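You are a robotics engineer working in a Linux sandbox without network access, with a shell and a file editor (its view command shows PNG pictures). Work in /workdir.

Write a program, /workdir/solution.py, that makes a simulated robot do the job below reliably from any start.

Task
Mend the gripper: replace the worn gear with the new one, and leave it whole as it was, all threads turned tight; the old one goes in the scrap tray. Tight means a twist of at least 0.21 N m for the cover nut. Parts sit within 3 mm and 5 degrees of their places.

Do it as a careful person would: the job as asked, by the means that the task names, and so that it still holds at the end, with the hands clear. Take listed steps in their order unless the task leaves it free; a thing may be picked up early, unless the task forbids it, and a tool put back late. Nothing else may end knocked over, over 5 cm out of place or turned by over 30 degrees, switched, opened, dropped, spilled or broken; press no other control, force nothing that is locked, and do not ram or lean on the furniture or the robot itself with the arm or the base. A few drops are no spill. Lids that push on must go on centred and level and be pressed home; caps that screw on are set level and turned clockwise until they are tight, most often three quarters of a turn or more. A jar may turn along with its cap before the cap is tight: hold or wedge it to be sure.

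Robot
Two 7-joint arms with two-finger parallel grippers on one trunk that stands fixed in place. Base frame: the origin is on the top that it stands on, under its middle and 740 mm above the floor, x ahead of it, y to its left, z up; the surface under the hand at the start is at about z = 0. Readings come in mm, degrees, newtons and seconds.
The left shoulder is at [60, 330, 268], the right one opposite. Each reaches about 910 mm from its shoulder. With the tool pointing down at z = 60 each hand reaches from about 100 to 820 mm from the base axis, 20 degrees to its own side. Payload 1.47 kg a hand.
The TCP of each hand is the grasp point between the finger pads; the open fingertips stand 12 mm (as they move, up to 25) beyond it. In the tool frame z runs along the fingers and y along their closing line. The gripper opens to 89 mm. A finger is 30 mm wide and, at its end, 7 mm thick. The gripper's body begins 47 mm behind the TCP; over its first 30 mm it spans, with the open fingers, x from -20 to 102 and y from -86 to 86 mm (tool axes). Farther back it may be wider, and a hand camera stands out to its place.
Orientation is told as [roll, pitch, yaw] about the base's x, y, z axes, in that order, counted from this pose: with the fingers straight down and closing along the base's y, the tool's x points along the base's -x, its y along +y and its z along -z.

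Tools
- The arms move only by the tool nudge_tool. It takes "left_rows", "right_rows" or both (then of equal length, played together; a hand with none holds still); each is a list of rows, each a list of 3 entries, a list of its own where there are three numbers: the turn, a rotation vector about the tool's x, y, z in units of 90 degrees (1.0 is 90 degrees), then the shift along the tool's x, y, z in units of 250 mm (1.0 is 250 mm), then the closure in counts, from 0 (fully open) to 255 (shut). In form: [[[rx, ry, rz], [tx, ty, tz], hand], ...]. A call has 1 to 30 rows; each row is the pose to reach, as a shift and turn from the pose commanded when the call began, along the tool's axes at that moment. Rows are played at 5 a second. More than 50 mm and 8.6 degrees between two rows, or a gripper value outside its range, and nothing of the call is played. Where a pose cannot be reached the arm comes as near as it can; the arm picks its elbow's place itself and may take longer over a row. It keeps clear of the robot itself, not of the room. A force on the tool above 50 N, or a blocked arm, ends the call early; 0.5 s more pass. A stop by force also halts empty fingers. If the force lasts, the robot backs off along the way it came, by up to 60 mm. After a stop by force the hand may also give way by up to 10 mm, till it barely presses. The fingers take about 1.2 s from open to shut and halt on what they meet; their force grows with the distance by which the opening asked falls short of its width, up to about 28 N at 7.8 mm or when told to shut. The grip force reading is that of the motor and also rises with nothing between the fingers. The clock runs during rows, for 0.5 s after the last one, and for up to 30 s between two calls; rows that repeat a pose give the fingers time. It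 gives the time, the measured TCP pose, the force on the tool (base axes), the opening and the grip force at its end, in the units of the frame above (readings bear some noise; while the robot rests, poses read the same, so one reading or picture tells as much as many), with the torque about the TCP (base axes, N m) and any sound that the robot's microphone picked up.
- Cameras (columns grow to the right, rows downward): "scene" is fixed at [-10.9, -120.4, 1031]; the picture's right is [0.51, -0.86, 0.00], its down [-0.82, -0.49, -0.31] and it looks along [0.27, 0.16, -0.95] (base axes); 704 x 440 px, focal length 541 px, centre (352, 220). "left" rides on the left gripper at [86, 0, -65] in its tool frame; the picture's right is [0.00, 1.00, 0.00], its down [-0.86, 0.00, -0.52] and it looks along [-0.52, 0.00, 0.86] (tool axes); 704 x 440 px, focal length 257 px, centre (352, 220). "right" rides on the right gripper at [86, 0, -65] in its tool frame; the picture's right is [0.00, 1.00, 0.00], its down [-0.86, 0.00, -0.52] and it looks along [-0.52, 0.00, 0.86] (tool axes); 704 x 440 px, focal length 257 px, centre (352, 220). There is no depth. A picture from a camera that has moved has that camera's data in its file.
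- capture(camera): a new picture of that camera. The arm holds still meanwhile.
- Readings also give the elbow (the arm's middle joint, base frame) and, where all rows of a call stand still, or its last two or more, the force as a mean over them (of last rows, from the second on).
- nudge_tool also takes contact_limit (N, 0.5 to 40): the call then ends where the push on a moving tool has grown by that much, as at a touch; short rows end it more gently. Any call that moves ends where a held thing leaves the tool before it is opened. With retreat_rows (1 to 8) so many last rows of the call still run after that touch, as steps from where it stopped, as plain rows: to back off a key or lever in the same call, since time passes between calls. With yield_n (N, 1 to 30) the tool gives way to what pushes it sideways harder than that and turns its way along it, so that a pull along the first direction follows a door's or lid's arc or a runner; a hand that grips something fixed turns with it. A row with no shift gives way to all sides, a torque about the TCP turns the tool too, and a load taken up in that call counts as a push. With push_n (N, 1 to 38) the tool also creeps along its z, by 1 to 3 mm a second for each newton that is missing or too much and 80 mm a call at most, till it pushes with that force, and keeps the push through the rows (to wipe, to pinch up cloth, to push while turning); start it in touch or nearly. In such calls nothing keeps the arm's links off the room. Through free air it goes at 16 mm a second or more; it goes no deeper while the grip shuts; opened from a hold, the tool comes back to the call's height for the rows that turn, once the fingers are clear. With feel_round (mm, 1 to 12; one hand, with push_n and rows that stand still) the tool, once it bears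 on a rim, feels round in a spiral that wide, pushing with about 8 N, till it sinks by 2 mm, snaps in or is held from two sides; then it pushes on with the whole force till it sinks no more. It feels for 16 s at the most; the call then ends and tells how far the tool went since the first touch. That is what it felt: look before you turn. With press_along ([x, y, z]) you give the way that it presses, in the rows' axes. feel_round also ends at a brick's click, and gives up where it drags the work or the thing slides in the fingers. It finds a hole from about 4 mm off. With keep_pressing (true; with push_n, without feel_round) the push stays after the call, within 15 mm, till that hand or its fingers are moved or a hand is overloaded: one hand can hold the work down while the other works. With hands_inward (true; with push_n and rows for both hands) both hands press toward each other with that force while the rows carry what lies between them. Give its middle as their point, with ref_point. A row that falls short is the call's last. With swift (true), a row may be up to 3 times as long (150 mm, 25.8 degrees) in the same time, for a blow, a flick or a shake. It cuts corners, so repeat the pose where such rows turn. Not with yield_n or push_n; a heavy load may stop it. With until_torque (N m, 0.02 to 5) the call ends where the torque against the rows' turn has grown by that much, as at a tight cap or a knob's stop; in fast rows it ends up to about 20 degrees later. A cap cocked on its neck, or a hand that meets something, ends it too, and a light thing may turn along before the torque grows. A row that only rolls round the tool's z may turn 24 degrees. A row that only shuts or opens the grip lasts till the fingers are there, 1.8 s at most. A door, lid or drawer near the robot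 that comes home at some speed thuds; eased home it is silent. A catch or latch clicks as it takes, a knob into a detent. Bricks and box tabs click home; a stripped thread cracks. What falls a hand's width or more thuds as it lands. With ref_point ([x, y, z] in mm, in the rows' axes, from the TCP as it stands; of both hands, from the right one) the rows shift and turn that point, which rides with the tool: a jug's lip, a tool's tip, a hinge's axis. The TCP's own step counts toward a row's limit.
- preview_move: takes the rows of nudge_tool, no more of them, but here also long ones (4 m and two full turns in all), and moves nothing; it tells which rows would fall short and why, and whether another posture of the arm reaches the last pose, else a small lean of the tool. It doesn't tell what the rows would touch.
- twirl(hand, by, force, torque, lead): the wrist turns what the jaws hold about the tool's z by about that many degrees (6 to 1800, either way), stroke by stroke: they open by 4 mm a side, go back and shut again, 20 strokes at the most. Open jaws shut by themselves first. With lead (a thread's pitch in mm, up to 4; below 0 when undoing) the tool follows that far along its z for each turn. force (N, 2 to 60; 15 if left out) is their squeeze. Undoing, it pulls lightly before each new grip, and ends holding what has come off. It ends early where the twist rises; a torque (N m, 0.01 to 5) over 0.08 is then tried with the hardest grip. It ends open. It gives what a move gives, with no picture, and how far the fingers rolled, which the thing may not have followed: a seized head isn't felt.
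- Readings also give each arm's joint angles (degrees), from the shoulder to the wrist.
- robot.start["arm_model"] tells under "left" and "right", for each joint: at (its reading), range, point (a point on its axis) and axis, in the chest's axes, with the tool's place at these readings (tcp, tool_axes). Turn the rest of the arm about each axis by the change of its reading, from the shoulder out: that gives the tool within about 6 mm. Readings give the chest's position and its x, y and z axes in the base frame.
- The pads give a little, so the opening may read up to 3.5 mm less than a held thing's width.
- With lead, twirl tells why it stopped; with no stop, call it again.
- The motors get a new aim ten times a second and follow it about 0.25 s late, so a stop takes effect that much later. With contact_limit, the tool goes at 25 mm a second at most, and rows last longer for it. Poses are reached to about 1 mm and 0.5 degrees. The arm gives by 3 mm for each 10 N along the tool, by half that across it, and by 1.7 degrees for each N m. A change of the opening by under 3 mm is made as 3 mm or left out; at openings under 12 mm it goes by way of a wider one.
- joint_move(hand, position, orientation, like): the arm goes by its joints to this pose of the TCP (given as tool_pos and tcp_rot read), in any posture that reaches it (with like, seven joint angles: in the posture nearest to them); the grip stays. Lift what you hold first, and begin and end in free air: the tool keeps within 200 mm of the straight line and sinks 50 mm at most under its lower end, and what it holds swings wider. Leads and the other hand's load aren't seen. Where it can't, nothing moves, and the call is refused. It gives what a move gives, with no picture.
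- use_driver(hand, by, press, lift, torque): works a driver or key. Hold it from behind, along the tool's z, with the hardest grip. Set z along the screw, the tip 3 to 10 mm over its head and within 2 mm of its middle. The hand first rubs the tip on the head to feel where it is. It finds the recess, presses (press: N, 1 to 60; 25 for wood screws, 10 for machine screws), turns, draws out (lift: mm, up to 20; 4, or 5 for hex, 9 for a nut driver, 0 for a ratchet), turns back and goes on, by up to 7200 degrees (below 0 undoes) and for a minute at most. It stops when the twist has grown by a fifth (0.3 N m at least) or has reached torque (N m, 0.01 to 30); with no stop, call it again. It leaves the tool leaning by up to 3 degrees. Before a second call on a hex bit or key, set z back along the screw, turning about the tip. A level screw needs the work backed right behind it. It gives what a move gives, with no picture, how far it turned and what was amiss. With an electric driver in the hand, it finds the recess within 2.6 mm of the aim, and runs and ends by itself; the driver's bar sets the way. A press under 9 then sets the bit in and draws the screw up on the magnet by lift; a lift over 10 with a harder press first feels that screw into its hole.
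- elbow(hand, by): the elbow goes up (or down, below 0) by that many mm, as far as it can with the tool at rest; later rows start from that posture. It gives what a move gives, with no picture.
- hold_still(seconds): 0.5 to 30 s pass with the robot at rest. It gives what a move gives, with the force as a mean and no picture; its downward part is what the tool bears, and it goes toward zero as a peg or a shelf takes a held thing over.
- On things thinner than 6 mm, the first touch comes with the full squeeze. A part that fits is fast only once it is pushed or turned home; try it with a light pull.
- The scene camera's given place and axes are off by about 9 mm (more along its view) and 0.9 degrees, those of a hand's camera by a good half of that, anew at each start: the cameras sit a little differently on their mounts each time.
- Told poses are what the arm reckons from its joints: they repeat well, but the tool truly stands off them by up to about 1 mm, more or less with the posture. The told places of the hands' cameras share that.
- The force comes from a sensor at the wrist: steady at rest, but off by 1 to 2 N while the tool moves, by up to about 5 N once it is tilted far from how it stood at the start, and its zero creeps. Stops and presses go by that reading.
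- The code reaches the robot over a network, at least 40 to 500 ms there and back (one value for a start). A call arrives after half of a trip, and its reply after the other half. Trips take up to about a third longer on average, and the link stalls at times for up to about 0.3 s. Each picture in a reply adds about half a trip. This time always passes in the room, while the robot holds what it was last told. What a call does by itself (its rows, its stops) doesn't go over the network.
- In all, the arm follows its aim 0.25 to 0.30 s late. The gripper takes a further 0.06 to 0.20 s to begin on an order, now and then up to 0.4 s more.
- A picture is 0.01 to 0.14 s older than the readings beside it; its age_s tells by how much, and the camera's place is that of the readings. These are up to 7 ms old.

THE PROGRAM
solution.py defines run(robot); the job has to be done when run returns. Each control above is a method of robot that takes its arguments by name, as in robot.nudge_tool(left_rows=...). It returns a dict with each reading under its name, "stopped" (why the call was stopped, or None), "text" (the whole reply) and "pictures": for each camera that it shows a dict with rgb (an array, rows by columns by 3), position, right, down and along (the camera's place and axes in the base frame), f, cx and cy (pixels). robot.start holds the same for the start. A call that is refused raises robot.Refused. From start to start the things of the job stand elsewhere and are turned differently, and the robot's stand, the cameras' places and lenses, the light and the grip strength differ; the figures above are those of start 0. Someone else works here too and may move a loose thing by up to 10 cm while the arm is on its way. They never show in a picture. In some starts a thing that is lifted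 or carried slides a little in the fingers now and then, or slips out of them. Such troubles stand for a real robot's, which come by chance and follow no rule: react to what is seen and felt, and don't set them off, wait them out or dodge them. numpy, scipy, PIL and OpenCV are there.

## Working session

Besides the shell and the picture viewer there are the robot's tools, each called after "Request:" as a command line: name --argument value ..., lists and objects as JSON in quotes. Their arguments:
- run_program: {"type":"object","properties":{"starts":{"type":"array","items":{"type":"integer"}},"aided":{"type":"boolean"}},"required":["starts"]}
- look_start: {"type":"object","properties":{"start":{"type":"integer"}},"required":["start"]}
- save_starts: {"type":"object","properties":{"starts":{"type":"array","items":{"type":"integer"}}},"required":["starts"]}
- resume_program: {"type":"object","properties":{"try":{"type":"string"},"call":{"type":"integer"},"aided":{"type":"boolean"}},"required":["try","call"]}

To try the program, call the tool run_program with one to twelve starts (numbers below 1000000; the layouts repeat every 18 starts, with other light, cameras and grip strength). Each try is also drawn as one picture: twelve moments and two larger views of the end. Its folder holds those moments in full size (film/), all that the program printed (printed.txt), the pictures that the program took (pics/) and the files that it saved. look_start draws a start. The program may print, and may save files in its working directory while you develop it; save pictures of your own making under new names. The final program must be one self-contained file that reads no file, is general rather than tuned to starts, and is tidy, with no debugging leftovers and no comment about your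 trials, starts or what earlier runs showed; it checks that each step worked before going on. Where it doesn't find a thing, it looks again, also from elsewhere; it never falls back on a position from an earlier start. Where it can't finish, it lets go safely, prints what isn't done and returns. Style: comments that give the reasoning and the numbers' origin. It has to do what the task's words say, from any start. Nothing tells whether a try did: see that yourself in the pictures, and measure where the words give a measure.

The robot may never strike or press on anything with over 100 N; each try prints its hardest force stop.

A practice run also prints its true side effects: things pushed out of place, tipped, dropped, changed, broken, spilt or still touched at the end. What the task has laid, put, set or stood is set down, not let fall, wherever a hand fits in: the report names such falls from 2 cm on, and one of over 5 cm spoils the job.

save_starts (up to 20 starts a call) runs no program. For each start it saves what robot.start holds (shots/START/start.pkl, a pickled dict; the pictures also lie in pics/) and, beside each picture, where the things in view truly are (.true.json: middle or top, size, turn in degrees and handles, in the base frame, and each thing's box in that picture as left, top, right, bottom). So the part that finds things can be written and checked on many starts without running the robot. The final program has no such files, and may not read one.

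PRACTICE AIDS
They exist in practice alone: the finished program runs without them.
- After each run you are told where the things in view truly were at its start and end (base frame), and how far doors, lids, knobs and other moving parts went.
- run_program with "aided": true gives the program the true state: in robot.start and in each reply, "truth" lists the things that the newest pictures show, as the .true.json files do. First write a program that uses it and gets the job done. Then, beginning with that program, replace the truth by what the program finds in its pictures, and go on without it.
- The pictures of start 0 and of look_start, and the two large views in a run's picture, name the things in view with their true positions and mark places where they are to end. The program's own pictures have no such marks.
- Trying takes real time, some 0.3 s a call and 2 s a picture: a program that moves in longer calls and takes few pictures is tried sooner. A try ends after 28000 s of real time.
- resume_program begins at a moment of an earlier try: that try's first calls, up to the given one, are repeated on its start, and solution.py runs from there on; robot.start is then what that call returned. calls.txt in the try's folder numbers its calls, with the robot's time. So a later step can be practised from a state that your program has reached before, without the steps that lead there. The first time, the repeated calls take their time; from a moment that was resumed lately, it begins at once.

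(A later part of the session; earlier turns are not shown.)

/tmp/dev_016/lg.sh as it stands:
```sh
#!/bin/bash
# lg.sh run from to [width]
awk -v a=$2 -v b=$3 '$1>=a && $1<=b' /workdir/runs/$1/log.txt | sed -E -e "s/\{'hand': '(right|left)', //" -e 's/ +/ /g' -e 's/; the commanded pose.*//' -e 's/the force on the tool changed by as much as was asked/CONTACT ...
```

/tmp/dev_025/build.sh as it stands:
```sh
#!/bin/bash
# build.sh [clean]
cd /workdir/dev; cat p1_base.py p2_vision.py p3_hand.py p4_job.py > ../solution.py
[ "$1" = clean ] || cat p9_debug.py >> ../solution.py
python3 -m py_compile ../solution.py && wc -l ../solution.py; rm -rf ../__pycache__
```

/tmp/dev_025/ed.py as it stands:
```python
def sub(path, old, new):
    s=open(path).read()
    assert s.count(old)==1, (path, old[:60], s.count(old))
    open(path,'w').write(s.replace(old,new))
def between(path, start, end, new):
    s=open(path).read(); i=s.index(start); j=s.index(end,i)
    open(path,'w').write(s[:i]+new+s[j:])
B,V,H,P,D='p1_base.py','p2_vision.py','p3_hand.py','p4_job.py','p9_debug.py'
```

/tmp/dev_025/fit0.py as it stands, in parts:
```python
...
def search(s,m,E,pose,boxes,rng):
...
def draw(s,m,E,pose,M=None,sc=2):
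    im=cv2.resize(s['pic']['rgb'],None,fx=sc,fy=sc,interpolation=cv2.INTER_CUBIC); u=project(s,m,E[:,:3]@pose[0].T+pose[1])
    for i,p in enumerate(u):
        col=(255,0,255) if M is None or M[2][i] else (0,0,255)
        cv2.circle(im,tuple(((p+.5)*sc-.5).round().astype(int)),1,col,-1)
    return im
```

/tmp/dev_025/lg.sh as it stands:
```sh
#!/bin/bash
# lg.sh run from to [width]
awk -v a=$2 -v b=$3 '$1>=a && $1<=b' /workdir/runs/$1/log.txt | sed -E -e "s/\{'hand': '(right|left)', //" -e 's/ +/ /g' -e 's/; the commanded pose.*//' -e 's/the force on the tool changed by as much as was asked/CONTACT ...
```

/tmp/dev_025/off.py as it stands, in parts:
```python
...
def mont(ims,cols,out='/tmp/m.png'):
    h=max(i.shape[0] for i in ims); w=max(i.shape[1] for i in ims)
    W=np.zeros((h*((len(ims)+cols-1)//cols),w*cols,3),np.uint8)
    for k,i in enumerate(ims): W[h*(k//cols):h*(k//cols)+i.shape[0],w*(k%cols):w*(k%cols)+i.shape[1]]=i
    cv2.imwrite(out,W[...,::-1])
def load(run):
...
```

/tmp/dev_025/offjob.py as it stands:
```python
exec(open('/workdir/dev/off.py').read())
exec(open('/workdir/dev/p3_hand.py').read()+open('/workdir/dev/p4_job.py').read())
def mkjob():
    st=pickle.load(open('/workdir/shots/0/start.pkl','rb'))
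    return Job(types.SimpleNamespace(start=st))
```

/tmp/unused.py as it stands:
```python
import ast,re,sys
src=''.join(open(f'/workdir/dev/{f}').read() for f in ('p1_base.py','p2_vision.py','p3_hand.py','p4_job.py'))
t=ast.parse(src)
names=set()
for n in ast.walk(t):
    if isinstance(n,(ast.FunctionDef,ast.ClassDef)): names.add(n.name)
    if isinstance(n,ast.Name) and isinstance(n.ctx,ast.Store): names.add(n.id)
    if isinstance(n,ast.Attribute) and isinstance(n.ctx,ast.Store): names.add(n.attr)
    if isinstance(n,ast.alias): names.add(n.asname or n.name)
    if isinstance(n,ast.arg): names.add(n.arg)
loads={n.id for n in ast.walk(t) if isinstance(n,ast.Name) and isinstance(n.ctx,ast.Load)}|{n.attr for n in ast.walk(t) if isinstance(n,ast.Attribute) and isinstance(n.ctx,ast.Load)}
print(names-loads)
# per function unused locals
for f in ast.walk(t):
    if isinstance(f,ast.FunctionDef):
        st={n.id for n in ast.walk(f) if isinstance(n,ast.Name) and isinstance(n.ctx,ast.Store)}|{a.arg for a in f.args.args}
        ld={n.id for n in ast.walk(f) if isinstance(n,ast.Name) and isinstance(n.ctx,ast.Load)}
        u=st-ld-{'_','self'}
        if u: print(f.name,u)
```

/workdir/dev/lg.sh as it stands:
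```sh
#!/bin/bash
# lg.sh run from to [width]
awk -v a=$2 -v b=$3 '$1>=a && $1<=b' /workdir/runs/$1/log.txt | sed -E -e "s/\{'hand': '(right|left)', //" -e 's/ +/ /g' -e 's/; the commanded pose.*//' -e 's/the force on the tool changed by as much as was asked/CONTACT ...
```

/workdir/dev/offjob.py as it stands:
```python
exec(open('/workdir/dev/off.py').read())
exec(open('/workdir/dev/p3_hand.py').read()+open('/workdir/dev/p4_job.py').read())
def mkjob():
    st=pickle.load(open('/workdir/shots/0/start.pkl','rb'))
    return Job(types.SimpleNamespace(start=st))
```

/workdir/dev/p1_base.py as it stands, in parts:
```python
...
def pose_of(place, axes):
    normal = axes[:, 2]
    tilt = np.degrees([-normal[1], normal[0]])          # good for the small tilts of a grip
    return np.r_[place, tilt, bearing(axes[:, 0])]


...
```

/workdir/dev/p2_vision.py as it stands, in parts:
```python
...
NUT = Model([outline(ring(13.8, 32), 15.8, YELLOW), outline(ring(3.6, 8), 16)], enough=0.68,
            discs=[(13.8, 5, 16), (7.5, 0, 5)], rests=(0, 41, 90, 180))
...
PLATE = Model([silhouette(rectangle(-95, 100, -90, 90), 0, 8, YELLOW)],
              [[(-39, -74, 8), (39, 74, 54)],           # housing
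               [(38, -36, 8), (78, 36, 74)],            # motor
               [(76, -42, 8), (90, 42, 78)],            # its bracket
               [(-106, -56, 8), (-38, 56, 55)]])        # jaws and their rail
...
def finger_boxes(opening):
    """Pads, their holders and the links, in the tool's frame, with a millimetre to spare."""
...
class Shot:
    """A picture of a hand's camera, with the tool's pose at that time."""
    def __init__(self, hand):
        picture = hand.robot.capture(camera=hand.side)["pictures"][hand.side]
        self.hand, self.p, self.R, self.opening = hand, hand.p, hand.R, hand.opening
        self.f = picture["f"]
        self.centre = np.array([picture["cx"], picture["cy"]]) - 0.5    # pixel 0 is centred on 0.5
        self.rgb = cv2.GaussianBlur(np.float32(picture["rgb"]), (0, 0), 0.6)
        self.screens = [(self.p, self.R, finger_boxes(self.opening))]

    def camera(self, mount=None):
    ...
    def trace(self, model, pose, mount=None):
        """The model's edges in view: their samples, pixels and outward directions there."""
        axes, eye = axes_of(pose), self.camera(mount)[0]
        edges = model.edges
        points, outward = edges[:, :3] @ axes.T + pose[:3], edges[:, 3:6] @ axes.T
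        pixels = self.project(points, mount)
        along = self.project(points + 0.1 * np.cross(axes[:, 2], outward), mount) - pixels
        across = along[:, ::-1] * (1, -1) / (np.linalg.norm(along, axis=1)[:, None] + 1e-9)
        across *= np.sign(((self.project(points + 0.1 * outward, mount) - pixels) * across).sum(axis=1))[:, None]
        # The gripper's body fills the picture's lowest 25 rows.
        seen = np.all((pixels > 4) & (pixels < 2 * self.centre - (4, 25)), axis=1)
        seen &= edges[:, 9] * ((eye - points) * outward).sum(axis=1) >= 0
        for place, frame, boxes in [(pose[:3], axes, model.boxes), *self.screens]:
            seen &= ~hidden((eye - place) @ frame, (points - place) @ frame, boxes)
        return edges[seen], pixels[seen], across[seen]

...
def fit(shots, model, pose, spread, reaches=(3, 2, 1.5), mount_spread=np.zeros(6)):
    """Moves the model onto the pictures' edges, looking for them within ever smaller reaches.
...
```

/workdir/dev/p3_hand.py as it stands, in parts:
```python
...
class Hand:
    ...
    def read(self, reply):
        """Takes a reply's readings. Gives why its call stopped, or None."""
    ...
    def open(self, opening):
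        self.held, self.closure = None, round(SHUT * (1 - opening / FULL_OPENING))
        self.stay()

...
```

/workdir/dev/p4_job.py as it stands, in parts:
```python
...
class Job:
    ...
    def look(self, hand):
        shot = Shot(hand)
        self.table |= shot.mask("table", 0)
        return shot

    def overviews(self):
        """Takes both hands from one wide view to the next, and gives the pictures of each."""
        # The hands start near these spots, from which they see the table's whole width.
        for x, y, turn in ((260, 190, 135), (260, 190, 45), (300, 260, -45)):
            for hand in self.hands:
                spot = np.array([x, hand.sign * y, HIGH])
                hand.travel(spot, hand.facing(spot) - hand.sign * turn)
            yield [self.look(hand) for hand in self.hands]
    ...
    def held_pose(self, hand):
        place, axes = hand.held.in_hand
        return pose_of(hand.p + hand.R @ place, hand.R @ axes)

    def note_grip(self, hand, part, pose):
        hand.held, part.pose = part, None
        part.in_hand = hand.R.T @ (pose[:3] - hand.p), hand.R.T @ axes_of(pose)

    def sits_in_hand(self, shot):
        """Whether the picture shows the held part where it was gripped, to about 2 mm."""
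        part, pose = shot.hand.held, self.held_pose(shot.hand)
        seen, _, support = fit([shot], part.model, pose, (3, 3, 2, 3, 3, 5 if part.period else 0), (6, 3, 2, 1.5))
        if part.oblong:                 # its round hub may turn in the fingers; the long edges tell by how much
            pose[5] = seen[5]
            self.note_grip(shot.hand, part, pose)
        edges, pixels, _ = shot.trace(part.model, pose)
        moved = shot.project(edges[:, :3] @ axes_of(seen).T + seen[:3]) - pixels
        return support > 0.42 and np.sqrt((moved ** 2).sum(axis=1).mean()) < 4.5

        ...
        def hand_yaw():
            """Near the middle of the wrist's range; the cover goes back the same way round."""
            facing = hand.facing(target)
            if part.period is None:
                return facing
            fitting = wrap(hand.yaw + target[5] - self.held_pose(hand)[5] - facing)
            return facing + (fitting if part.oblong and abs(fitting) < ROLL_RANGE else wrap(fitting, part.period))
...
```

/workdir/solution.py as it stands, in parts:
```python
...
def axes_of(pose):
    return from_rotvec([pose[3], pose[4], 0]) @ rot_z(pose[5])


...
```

```bash
cd /workdir && dev/lg.sh 037_start97 173 196 150 | grep "nudge\|fit"; cat > /tmp/t97.py <<'E'
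exec(open('/workdir/dev/offjob.py').read())
S={s.r['n']:s for s in load('037_start97')}
ims=[]
for n,p in [(149,[274.67,-20.56,0]),(175,[343.88,259.42,0]),(189,[274.24,262.07,0]),(203,[274.27,260.11,0])]:
    ims.append(draw(S[n],[(NUT,np.r_[p,0,0,0])],sc=5,crop=(np.array(p)+(0,0,14),200)))
for n in (156,182,196,210):
    s=S[n]; pl,ax=s.r['held'][1]; pose=pose_of(s.p+s.R@pl,s.R@ax)
    ims.append(draw(s,[(NUT,pose)],sc=4,crop=(pose[:3]+(0,0,14),200)))
mont(ims,4)
print(S[210].r['mount'])
E
python3 /tmp/t97.py
```

```text
 173 904.5 fit (shot173) ['NUT'] [275.95 57.81 54.8 0. 0. 359.87] d [ 0.27 0.05 -0.29 0. 0. 0. ] sup 0.82 
 173 904.5 fit (shot173) ['NUT'] [276.03 57.96 55.13 0. 0. 359.87] d [ 0.34 0.2 -4.96 0. 0. 0. ] sup 0.80 
 173 904.5 fit (shot173) ['NUT'] [275.67 57.75 65.51 0. 0. 359.87] d [-0.02 -0.01 0.42 0. 0. 0. ] sup 0.05 
 174 907.5 . nudge r 9r p [344.3, 259.8, 114.2] [-0.3, 0.0, -130.9] w 47.2 g 0.0 F [0.8, 0.3, 0.0] Tz 0.03 e 439 q [48, 46, 24, 74, -18, 65, 25] 
 175 907.5 fit (shot175) ['NUT'] [343.88 259.42 0. 0. 0. 90. ] d [1.88 1.42 0. 0. 0. 0. ] sup 1.00 
 176 909.0 . nudge r 2r p [344.3, 259.7, 114.9] [-0.4, 0.0, -130.8] w 47.2 g 0.0 F [0.8, 0.3, -0.2] Tz 0.03 e 440 q [48, 45, 24, 74, -18, 65, 25] 
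 177 910.1 . nudge r 2r p [344.4, 259.8, 114.9] [0.0, -0.3, -130.9] w 47.2 g 0.1 F [0.8, 0.1, -0.3] Tz 0.03 e 438 q [48, 46, 24, 73, -19, 66, 25] 
 178 914.6 . nudge r 19r {'contact_limit': 8} p [344.6, 259.3, 28.3] [0.0, -0.3, -130.8] w 47.2 g 0.1 F [0.8, 0.4, -0.1] Tz 0.02 e 408 q [49, 52, 22, 
 179 916.3 . nudge r 2r p [344.1, 259.3, 28.4] [0.3, 0.0, -130.8] w 27.6 g 28.1 F [1.0, 0.4, 0.1] Tz 0.03 e 410 q [49, 52, 22, 76, -21, 56, 26] 
 180 918.0 . nudge r 4r p [344.0, 259.1, 66.5] [0.3, 0.0, -130.8] w 27.6 g 27.5 F [0.8, 0.4, -0.7] Tz 0.03 e 425 q [49, 49, 22, 76, -20, 59, 26] 
 181 920.7 . nudge r 10r p [275.4, 181.8, 112.0] [0.0, 0.0, -113.0] w 27.6 g 28.0 F [0.8, 0.4, -0.8] Tz 0.03 e 509 q [40, 27, 30, 105, -17, 52, 11] 
 182 920.7 fit (shot182) ['NUT'] [274.8 180.31 82.9 0.22 -0.22 107.8 ] d [-0.58 -1.44 -0.7 0.1 -0.5 0. ] sup 0.42 
 183 924.0 . nudge r 8r p [274.2, 260.4, 65.9] [0.0, 0.2, -110.3] w 27.6 g 27.9 F [1.0, 0.1, -0.7] Tz 0.03 e 446 q [50, 44, 27, 86, -22, 56, 13] 
 184 925.9 . nudge r 6r {'contact_limit': 5} p [274.1, 260.7, 43.0] [0.0, 0.2, -110.3] w 27.6 g 27.8 F [0.8, 0.3, -0.8] Tz 0.03 e 437 q [50, 46, 26, 8
 185 928.6 . nudge r 11r {'contact_limit': 3.5} p [273.8, 261.0, 28.3] [0.0, 0.2, -110.3] w 27.6 g 27.7 F [0.8, 0.5, 0.1] Tz 0.03 e 430 q [51, 48, 26,
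 186 930.1 . nudge r 2r p [273.8, 260.9, 28.3] [0.0, 0.2, -110.3] w 48.0 g 0.1 F [0.8, 0.2, -0.2] Tz 0.03 e 430 q [51, 48, 26, 86, -24, 52, 14] 
 187 932.0 . nudge r 6r p [273.5, 260.3, 115.5] [0.0, 0.2, -110.3] w 48.0 g 0.1 F [0.9, 0.2, -0.4] Tz 0.03 e 462 q [49, 40, 28, 84, -20, 61, 12] 
 188 933.5 . nudge r 2r p [274.6, 260.7, 115.2] [0.0, 0.2, -109.8] w 48.0 g 0.1 F [0.8, 0.3, -0.2] Tz 0.02 e 462 q [49, 40, 28, 83, -20, 61, 11] 
 189 933.5 fit (shot189) ['NUT'] [274.24 262.07 0. 0. 0. 90. ] d [0.24 2.07 0. 0. 0. 0. ] sup 0.90 
 190 935.0 . nudge r 2r p [274.6, 260.7, 115.2] [0.0, 0.2, -109.8] w 48.0 g 0.1 F [0.9, 0.2, -0.4] Tz 0.02 e 462 q [49, 40, 28, 83, -20, 61, 11] 
 191 936.1 . nudge r 2r p [273.8, 262.3, 114.7] [0.2, -0.3, -109.8] w 48.0 g 0.0 F [0.9, 0.2, -0.4] Tz 0.03 e 459 q [50, 41, 28, 82, -20, 62, 12] 
 192 940.6 . nudge r 19r {'contact_limit': 8} p [273.9, 262.2, 27.9] [0.2, -0.3, -109.8] w 48.0 g 0.1 F [0.8, 0.3, -0.2] Tz 0.04 e 428 q [51, 48, 25, 
 193 942.3 . nudge r 2r p [273.8, 262.1, 28.3] [0.0, 0.1, -109.8] w 27.6 g 28.0 F [0.7, 0.6, 0.4] Tz 0.04 e 430 q [51, 48, 25, 85, -24, 52, 13] 
 194 944.0 . nudge r 4r p [273.8, 261.9, 65.8] [0.1, 0.1, -109.7] w 27.6 g 28.0 F [0.9, 0.2, -0.6] Tz 0.03 e 445 q [50, 44, 26, 85, -22, 56, 12] 
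 195 946.3 . nudge r 8r p [276.4, 181.5, 112.0] [-0.1, -0.1, -112.6] w 27.6 g 27.6 F [1.0, 0.3, -1.0] Tz 0.03 e 509 q [41, 27, 29, 105, -16, 52, 10] 
 196 946.3 fit (shot196) ['NUT'] [275.16 179.68 83.88 1.09 0.34 87.2 ] d [-1.2 -1.86 0.18 1.23 0.18 0. ] sup 0.49 
[-11.12  -1.45  14.1   -0.44  -0.21  -0.13]
```

View /tmp/m.png

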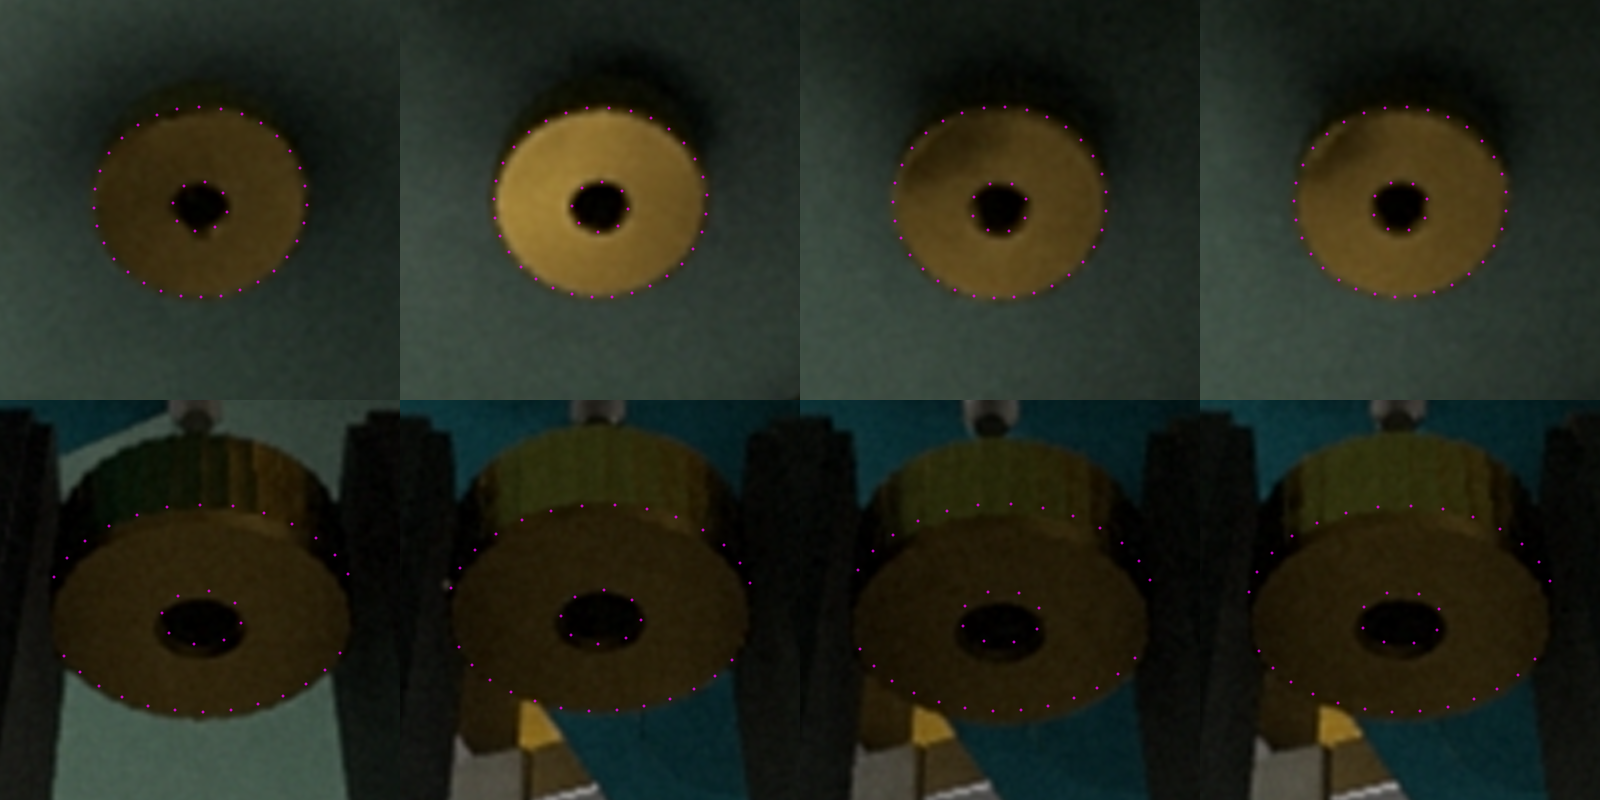

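```bash
cd /workdir && cat > /tmp/ins.py <<'E'
import glob,re,numpy as np
rows=[]
for f in sorted(glob.glob('runs/0[23]*/log.txt')):
    if int(f[5:8])<26: continue
    L=open(f).read().split('\n'); cur=None
    for l in L:
        if '> insert' in l: cur=dict(run=f[5:-8],n=l.split()[0],feel=False,plate=None,hand=None,ok=None,sits=None)
        if cur is None: continue
        m=re.search(r"fit \(shot\d+\) \['(\w+)'\] \[[^\]]*\] d \[([^\]]*)\] sup ([\d.]+)",l)
        if m:
            d=np.array(m[2].split(),float)
            if m[1]=='PLATE': cur['plate']=(d[:2],float(m[3]))
            else: cur['hand']=(d[:3],float(m[3])); cur['part']=m[1]
        if '< sits_in_hand' in l: cur['sits']='True' in l
        if 'feel_round' in l: cur['feel']=True
        if '< insert' in l or '! insert' in l:
            cur['ok']='True' in l; rows.append(cur); cur=None
R=[r for r in rows if r['plate']]
print(len(rows),len(R),'feel',sum(r['feel'] for r in R),'fail',sum(not r['ok'] for r in R),'gate',sum(r['sits']==False for r in rows))
used=[r for r in R if r['plate'][1]>0.85]
m=np.array([np.linalg.norm(r['plate'][0]) for r in used]); fe=np.array([r['feel'] for r in used])
for a,b in ((0,.3),(.3,.6),(.6,1),(1,1.5),(1.5,9)): k=(m>=a)&(m<b); print(a,b,k.sum(),fe[k].sum())
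un=[r for r in R if r['plate'][1]<=0.85]; print('unused',len(un),sum(r['feel'] for r in un))
for r in R:
    if r['feel'] or not r['ok']: print(r['run'],r['n'],r['part'],r['hand'],r['plate'],r['ok'])
print('gated')
for r in rows:
    if r['sits']==False: print(r['run'],r['n'],r['part'],r['hand'])
E
python3 /tmp/ins.py | sed 's/array//g; s/  */ /g'
```

```text
271 252 feel 62 fail 5 gate 7
0 0.3 114 28
0.3 0.6 56 11
0.6 1 3 1
1 1.5 8 3
1.5 9 6 3
unused 65 16
026_start32 148 COVER (([-0.04, 0.21, 0.92]), 0.9) (([0.09, 0.19]), 1.0) True
026_start44 105 GEAR (([ 0.49, 0.12, -0.65]), 0.63) (([-0.46, -1.49]), 0.71) True
026_start44 128 COVER (([ 0.63, -0.05, 0.13]), 0.76) (([0.14, 0.37]), 0.9) True
026_start44 199 NUT (([-0.61, -1.38, -1.01]), 0.56) (([-0.88, -0. ]), 0.06) True
026_start45 157 GEAR (([0.29, 0.04, 0.31]), 0.65) (([ 0.04, -0.02]), 0.97) False
026_start46 177 COVER (([0.21, 0.3 , 0.65]), 0.8) (([-0.36, -0.28]), 1.0) True
026_start46 222 NUT (([-1.15, -0.92, -0.34]), 0.61) (([-0.32, -0.1 ]), 0.36) True
026_start47 167 GEAR (([-0.2 , 0.03, 0.52]), 0.52) (([0.24, 0.47]), 0.97) True
026_start48 123 GEAR (([-0.09, 0.22, 0.46]), 0.5) (([ 0.16, -0.11]), 0.98) True
026_start49 191 NUT (([-0.67, -1.68, -0.27]), 0.7) (([-0.47, -1.11]), 0.51) True
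026_start51 142 GEAR (([0.69, 0.93, 1.04]), 0.56) (([-0.12, -0.29]), 0.98) False
026_start51 230 NUT (([-0.73, -1.03, -0.24]), 0.58) (([ 0.17, -0.06]), 0.35) True
029_start52 221 NUT (([-1.4 , -1.36, -0.54]), 0.51) (([-0.4 , -1.61]), 0.94) True
029_start54 115 GEAR (([0.62, 0.71, 0.99]), 0.78) (([-0.07, -0.2 ]), 0.97) True
029_start54 155 NUT (([ 0.26, 0.17, -0.18]), 0.62) (([-0.12, -0.17]), 0.85) True
029_start56 115 GEAR (([0.39, 0.57, 1.04]), 0.61) (([-0.15, 0.13]), 0.97) True
029_start57 115 COVER (([-0.18, -0.01, -2.65]), 0.86) (([-0.08, -0.14]), 0.98) True
029_start58 108 GEAR (([0.31, 0.9 , 0.97]), 0.66) (([-0.01, -0.29]), 1.0) True
029_start59 131 COVER (([0.26, 0.28, 0.73]), 0.83) (([-0.05, -0.05]), 0.9) True
029_start60 165 COVER (([-0.13, 0.25, 0.54]), 0.82) (([-0.12, 0.05]), 1.0) True
029_start62 94 GEAR (([ 0.27, -0.14, 1.19]), 0.5) (([-0.1 , -0.24]), 1.0) True
029_start62 116 COVER (([0.35, 0.43, 0.49]), 0.86) (([-0.25, -0.18]), 0.65) True
029_start63 111 GEAR (([0.32, 0.51, 0.9 ]), 0.72) (([-0.12, -0.22]), 0.98) True
033_start64 139 GEAR (([-0.74, -0.84, -0.64]), 0.61) (([-0.13, -0.33]), 0.98) False
033_start64 175 GEAR (([-0.42, 0.52, 0.52]), 0.55) (([-0.16, -0.17]), 1.0) True
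033_start65 93 GEAR (([0.54, 0.37, 1.18]), 0.63) (([0.47, 0.02]), 0.98) True
033_start66 169 NUT (([-0.73, -0.61, -0.31]), 0.65) (([-0.08, 0.12]), 1.0) True
033_start67 120 GEAR (([ 0.63, -0.42, 1.52]), 0.57) (([-0.19, -0.03]), 1.0) True
033_start69 153 COVER (([-0.08, 0.44, 0.65]), 0.77) (([-0.05, 0.12]), 0.9) True
033_start69 230 NUT (([-0.51, -1.03, -0.43]), 0.53) (([-0.2 , -1.44]), 0.51) True
033_start71 180 NUT (([-0.48, -0.83, -0.61]), 0.56) (([-0.12, -1.65]), 0.76) True
033_start74 142 COVER (([-0.19, -0.11, -2.82]), 0.84) (([-0.08, 0.15]), 0.94) False
033_start74 163 COVER (([ 0.49, -0.33, 0.54]), 0.84) (([0.09, 0.08]), 1.0) True
033_start75 124 GEAR (([-0.64, -1.27, 1.07]), 0.52) (([0.63, 0.67]), 0.16) True
033_start75 146 COVER (([ 0.9 , -0.79, 1.29]), 0.81) (([0.08, 0.13]), 0.97) True
033_start75 166 NUT (([-0.92, -0.62, -0.35]), 0.5) (([-0.16, 0.06]), 0.87) True
035_start55 114 GEAR (([0.49, 0.72, 1.18]), 0.67) (([ 0.19, -0.02]), 1.0) True
035_start66 162 COVER (([-0.11, 0.04, 0.72]), 0.86) (([-0.11, 0. ]), 1.0) True
035_start66 207 NUT (([-0.88, -1.21, -0.1 ]), 0.54) (([ 0.12, -1.4 ]), 0.86) True
035_start70 171 COVER (([-0.28, -1.1 , 0.39]), 0.9) (([-0.31, 0.09]), 1.0) True
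036_start78 117 GEAR (([0.25, 0.76, 1.14]), 0.77) (([-0.08, -0.38]), 1.0) True
036_start81 182 NUT (([-0.49, -0.68, -0.6 ]), 0.65) (([-0.12, -0.29]), 0.95) True
036_start81 209 NUT (([-1.33, -1.33, -0.14]), 0.63) (([-0.18, -1.28]), 0.9) True
036_start82 142 COVER (([0.2 , 0.32, 0.5 ]), 0.81) (([-0. , -0.16]), 1.0) True
036_start84 145 GEAR (([0.19, 0.74, 0.77]), 0.54) (([-0.14, -0.25]), 0.97) True
036_start84 211 NUT (([-1.41, -2.13, -0.65]), 0.66) (([-0.22, -1.54]), 1.0) True
036_start86 134 COVER (([-0.21, -0.02, 0.74]), 0.86) (([-0.21, -0.13]), 0.96) True
036_start87 149 COVER (([ 0.42, -0.18, -1.07]), 0.81) (([-0.17, 0.12]), 1.0) True
036_start87 199 NUT (([-0.62, -1.66, -0.85]), 0.69) (([ 0.11, -0.03]), 0.35) True
037_start88 125 GEAR (([0.21, 0.3 , 0.94]), 0.51) (([-0.2 , -0.18]), 1.0) True
037_start88 147 COVER (([-0.08, -0.01, 0.53]), 0.86) (([-0.2 , 0.04]), 1.0) True
037_start89 179 NUT (([-0.83, -0.77, -0.72]), 0.56) (([-0.19, -1.88]), 0.69) True
037_start92 130 GEAR (([-0.89, -0.12, 0.01]), 0.52) (([-0.23, -0.23]), 0.97) False
037_start93 114 GEAR (([-0.04, 0.63, 1.13]), 0.52) (([-0.39, 0.16]), 0.96) True
037_start93 191 NUT (([-0.51, -1.33, -0.64]), 0.54) (([-0.35, -0.96]), 1.0) True
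037_start94 193 COVER (([ 0. , 0.02, -2.71]), 0.83) (([ 0.08, -0.04]), 0.98) True
037_start95 111 GEAR (([0.19, 0.57, 0.8 ]), 0.55) (([-0.12, -0.69]), 0.83) True
037_start95 136 COVER (([ 0.07, 0.16, -0.06]), 0.83) (([-0. , -0.68]), 0.5) True
037_start95 165 NUT (([-0.32, -0.27, -0.56]), 0.67) (([-0. , -0.12]), 0.68) True
037_start97 207 NUT (([-0.72, -2.18, -0.59]), 0.51) (([-0.2 , -1.82]), 0.88) True
037_start98 109 GEAR (([0.41, 0.9 , 0.14]), 0.77) (([ 0.16, -0.71]), 0.86) True
039_start85 130 COVER (([0.16, 0.11, 0.54]), 0.78) (([-0.21, 0.34]), 0.85) True
gated
026_start46 125 GEAR (([-0.7 , -1.01, 1.68]), 0.5)
026_start50 125 GEAR (([-0.72, -0.65, 2.19]), 0.48)
029_start52 180 NUT (([ 0.73, 1.46, -2.14]), 0.53)
033_start69 138 COVER (([ 0.14, 0.17, -3.66]), 0.82)
037_start92 171 COVER (([ 0.07, 0.05, -4.34]), 0.82)
037_start97 179 NUT (([-0.58, -1.44, -0.7 ]), 0.42)
037_start97 193 NUT (([-1.2 , -1.86, 0.18]), 0.49)
```

```bash
cd /workdir && cat >> /tmp/ins.py <<'E'
print('big')
for r in R:
    if np.linalg.norm(r['plate'][0])>0.75 and r['plate'][1]>0.6: print(r['run'],r['n'],r['part'],r['hand'],r['plate'],'feel' if r['feel'] else '')
for part in('GEAR','COVER','NUT'):
    X=[r for r in R if r['part']==part]; print(part,len(X),sum(r['feel'] for r in X),np.mean([r['hand'][0] for r in X],axis=0),np.std([r['hand'][0] for r in X],axis=0))
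E
python3 /tmp/ins.py | sed 's/array//g; s/  */ /g' | sed -n '/^big/,$p'
```

```text
big
026_start32 193 NUT (([-1.03, -1.41, -0.62]), 0.48) (([ 0.18, -1.27]), 1.0) 
026_start43 198 NUT (([-1.06, -1.4 , -0.15]), 0.62) (([-0.38, -1.45]), 0.84) 
026_start44 105 GEAR (([ 0.49, 0.12, -0.65]), 0.63) (([-0.46, -1.49]), 0.71) feel
026_start45 259 NUT (([-0.87, -1.41, -0.46]), 0.57) (([ 0.1 , -1.34]), 0.82) 
026_start48 189 NUT (([-0.42, -0.3 , 0.25]), 0.53) (([-0.19, -1.43]), 0.8) 
026_start50 205 NUT (([-0.46, -0.48, 0.6 ]), 0.47) (([ 0.01, -1.48]), 0.98) 
029_start52 221 NUT (([-1.4 , -1.36, -0.54]), 0.51) (([-0.4 , -1.61]), 0.94) feel
029_start53 206 NUT (([-0.36, -1.14, -0.58]), 0.65) (([-0.15, -1.57]), 0.76) 
029_start54 182 NUT (([-0.02, -0.94, -0.44]), 0.53) (([-0.06, -1.59]), 0.71) 
029_start57 160 NUT (([-0.7 , -1.77, -0.57]), 0.58) (([-0.15, -1.41]), 0.98) 
029_start59 176 NUT (([-0.67, -1.37, -0.45]), 0.76) (([-0.14, -1.74]), 0.61) 
029_start60 211 NUT (([-0.45, -0.97, -0.58]), 0.69) (([ 0.12, -1.5 ]), 0.88) 
029_start63 177 NUT (([-1.4 , -1.74, -0.87]), 0.65) (([ 0.06, -1.35]), 0.96) 
033_start64 246 NUT (([-0.85, -1.22, -0.28]), 0.53) (([-0.07, -1.83]), 0.67) 
033_start65 177 NUT (([-0.3 , -0.73, 0.31]), 0.6) (([ 0.04, -1.67]), 0.76) 
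033_start71 180 NUT (([-0.48, -0.83, -0.61]), 0.56) (([-0.12, -1.65]), 0.76) feel
033_start72 184 NUT (([-1.13, -0.99, -0.62]), 0.57) (([-0.33, -1.47]), 0.94) 
033_start75 195 NUT (([-0.41, -1.43, -0.44]), 0.62) (([ 0.23, -1.71]), 0.76) 
035_start66 207 NUT (([-0.88, -1.21, -0.1 ]), 0.54) (([ 0.12, -1.4 ]), 0.86) feel
035_start70 216 NUT (([-0.73, -1.07, -0.82]), 0.62) (([-0.1, -1.4]), 0.84) 
036_start77 200 NUT (([-0.98, -1.76, -0.31]), 0.54) (([-0.32, -1.76]), 0.73) 
036_start78 194 NUT (([-1.17, -1.62, -0.05]), 0.55) (([-0.04, -1.39]), 0.78) 
036_start80 169 NUT (([-1.16, -1.39, -0.51]), 0.59) (([ 0.01, -1.65]), 0.65) 
036_start81 209 NUT (([-1.33, -1.33, -0.14]), 0.63) (([-0.18, -1.28]), 0.9) feel
036_start83 159 NUT (([-0.33, -1.02, -0.13]), 0.61) (([-0.05, -1.4 ]), 0.94) 
036_start84 211 NUT (([-1.41, -2.13, -0.65]), 0.66) (([-0.22, -1.54]), 1.0) feel
036_start86 179 NUT (([-0.95, -0.66, 0.27]), 0.5) (([-0.03, -1.55]), 0.66) 
037_start85 152 COVER (([0.14, 0.28, 0.71]), 0.82) (([-0.43, -0.63]), 1.0) 
037_start89 179 NUT (([-0.83, -0.77, -0.72]), 0.56) (([-0.19, -1.88]), 0.69) feel
037_start90 181 NUT (([-1.42, -1.34, -0.2 ]), 0.56) (([-0.26, -1.79]), 0.62) 
037_start93 191 NUT (([-0.51, -1.33, -0.64]), 0.54) (([-0.35, -0.96]), 1.0) feel
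037_start94 238 NUT (([-0.21, -0.6 , -0.18]), 0.61) (([-0.13, -1.78]), 0.86) 
037_start95 197 NUT (([-1.22, -2.06, -1.15]), 0.72) (([-0.49, -1.82]), 0.73) 
037_start97 207 NUT (([-0.72, -2.18, -0.59]), 0.51) (([-0.2 , -1.82]), 0.88) feel
GEAR 65 23 [0.14353846 0.41430769 0.88861538] [0.34456408 0.42801858 0.42999419]
COVER 62 20 [0.06451613 0.10306452 0.4783871 ] [0.26183396 0.27889522 0.79613825]
NUT 125 19 [-0.72808 -1.05256 -0.32072] [0.41113831 0.48293586 0.32104125]
```

```bash
cd /workdir/dev && python3 - <<'E'
exec(open('ed.py').read())
sub(P,'''        shot = Shot(hand)
        if not self.sits_in_hand(shot) and wary:
            return False
        # The arm's own error changes with its posture, so the fixture is measured from this one.
        held, box = self.held_pose(hand), [(*(-part.size / 2), 0), (*(part.size / 2), part.height)]
        shot.screens.append((held[:3], axes_of(held), np.array([box])))
        seen, _, support = fit([shot], PLATE, self.fixture, (0.5, 0.5, 0, 0, 0, 0.2))
        if support > 0.85:
            target[:2] = (seen[:3] + axes_of(seen) @ (0, part.y, 0))[:2]
        yaw = hand_yaw()
''','''        if not self.sits_in_hand(hand) and wary:
            return False
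        yaw = hand_yaw()
''')
sub(P,'''    def sits_in_hand(self, shot):
        """Whether the picture shows the held part where it was gripped, to about 2 mm."""
        part, pose = shot.hand.held, self.held_pose(shot.hand)
''','''    def sits_in_hand(self, hand):
        """Whether a picture shows the held part where it was gripped, to about 2 mm."""
        part, pose, shot = hand.held, self.held_pose(hand), Shot(hand)
''')
sub(P,"self.note_grip(shot.hand, part, pose)","self.note_grip(hand, part, pose)")
sub(V,'''        self.hand, self.p, self.R, self.opening = hand, hand.p, hand.R, hand.opening
''','''        self.hand, self.p, self.R, self.fingers = hand, hand.p, hand.R, finger_boxes(hand.opening)
''')
sub(V,'''        self.screens = [(self.p, self.R, finger_boxes(self.opening))]
''','')
sub(V,"in [(pose[:3], axes, model.boxes), *self.screens]:","in [(pose[:3], axes, model.boxes), (self.p, self.R, self.fingers)]:")
E
cd /workdir; grep -n "screens\|shot.opening\|self.opening" dev/p2_vision.py dev/p4_job.py; dev/build.sh clean; python3 /tmp/unused.py; dev/build.sh; sed -n '/    def insert/,/    def set_in/p' solution.py
```

```text
1397 ../solution.py
{'_', 'run'}
1473 ../solution.py
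    def insert(self, seat, turn, wary):
        """Slides the held part over its pin or studs; if wary, only when the picture shows it
        well gripped. Gives whether it went down to the seat."""
        hand = self.main
        part = hand.held
        target = self.on_fixture(part.y, seat, turn)

        def hand_yaw():
            """Near the middle of the wrist's range; the cover goes back the same way round."""
            facing = hand.facing(target)
            if part.period is None:
                return facing
            fitting = wrap(hand.yaw + target[5] - self.held_pose(hand)[5] - facing)
            return facing + (fitting if part.oblong and abs(fitting) < ROLL_RANGE else wrap(fitting, part.period))
        self.carry(hand, target, hand_yaw())
        if not self.sits_in_hand(hand) and wary:
            return False
        yaw = hand_yaw()
        # The play is half a millimetre. The joints stick on small moves, so the last errors
        # are taken out while the hand sinks.
        for gap in (8, 5, 2.5):
            place = at_height(target, self.fixture[2] + part.entry + gap) - tool_axes(yaw) @ part.in_hand[0]
            if hand.follow([place], yaw, 0.0, step=3, contact_limit=5):
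                break
        if self.lower(hand, target[2]) > 2:
            hand.stay(push_n=6, feel_round=3)
        return self.held_pose(hand)[2] - target[2] < 2

    def set_in(self, part, seat, turn=0.0):
```

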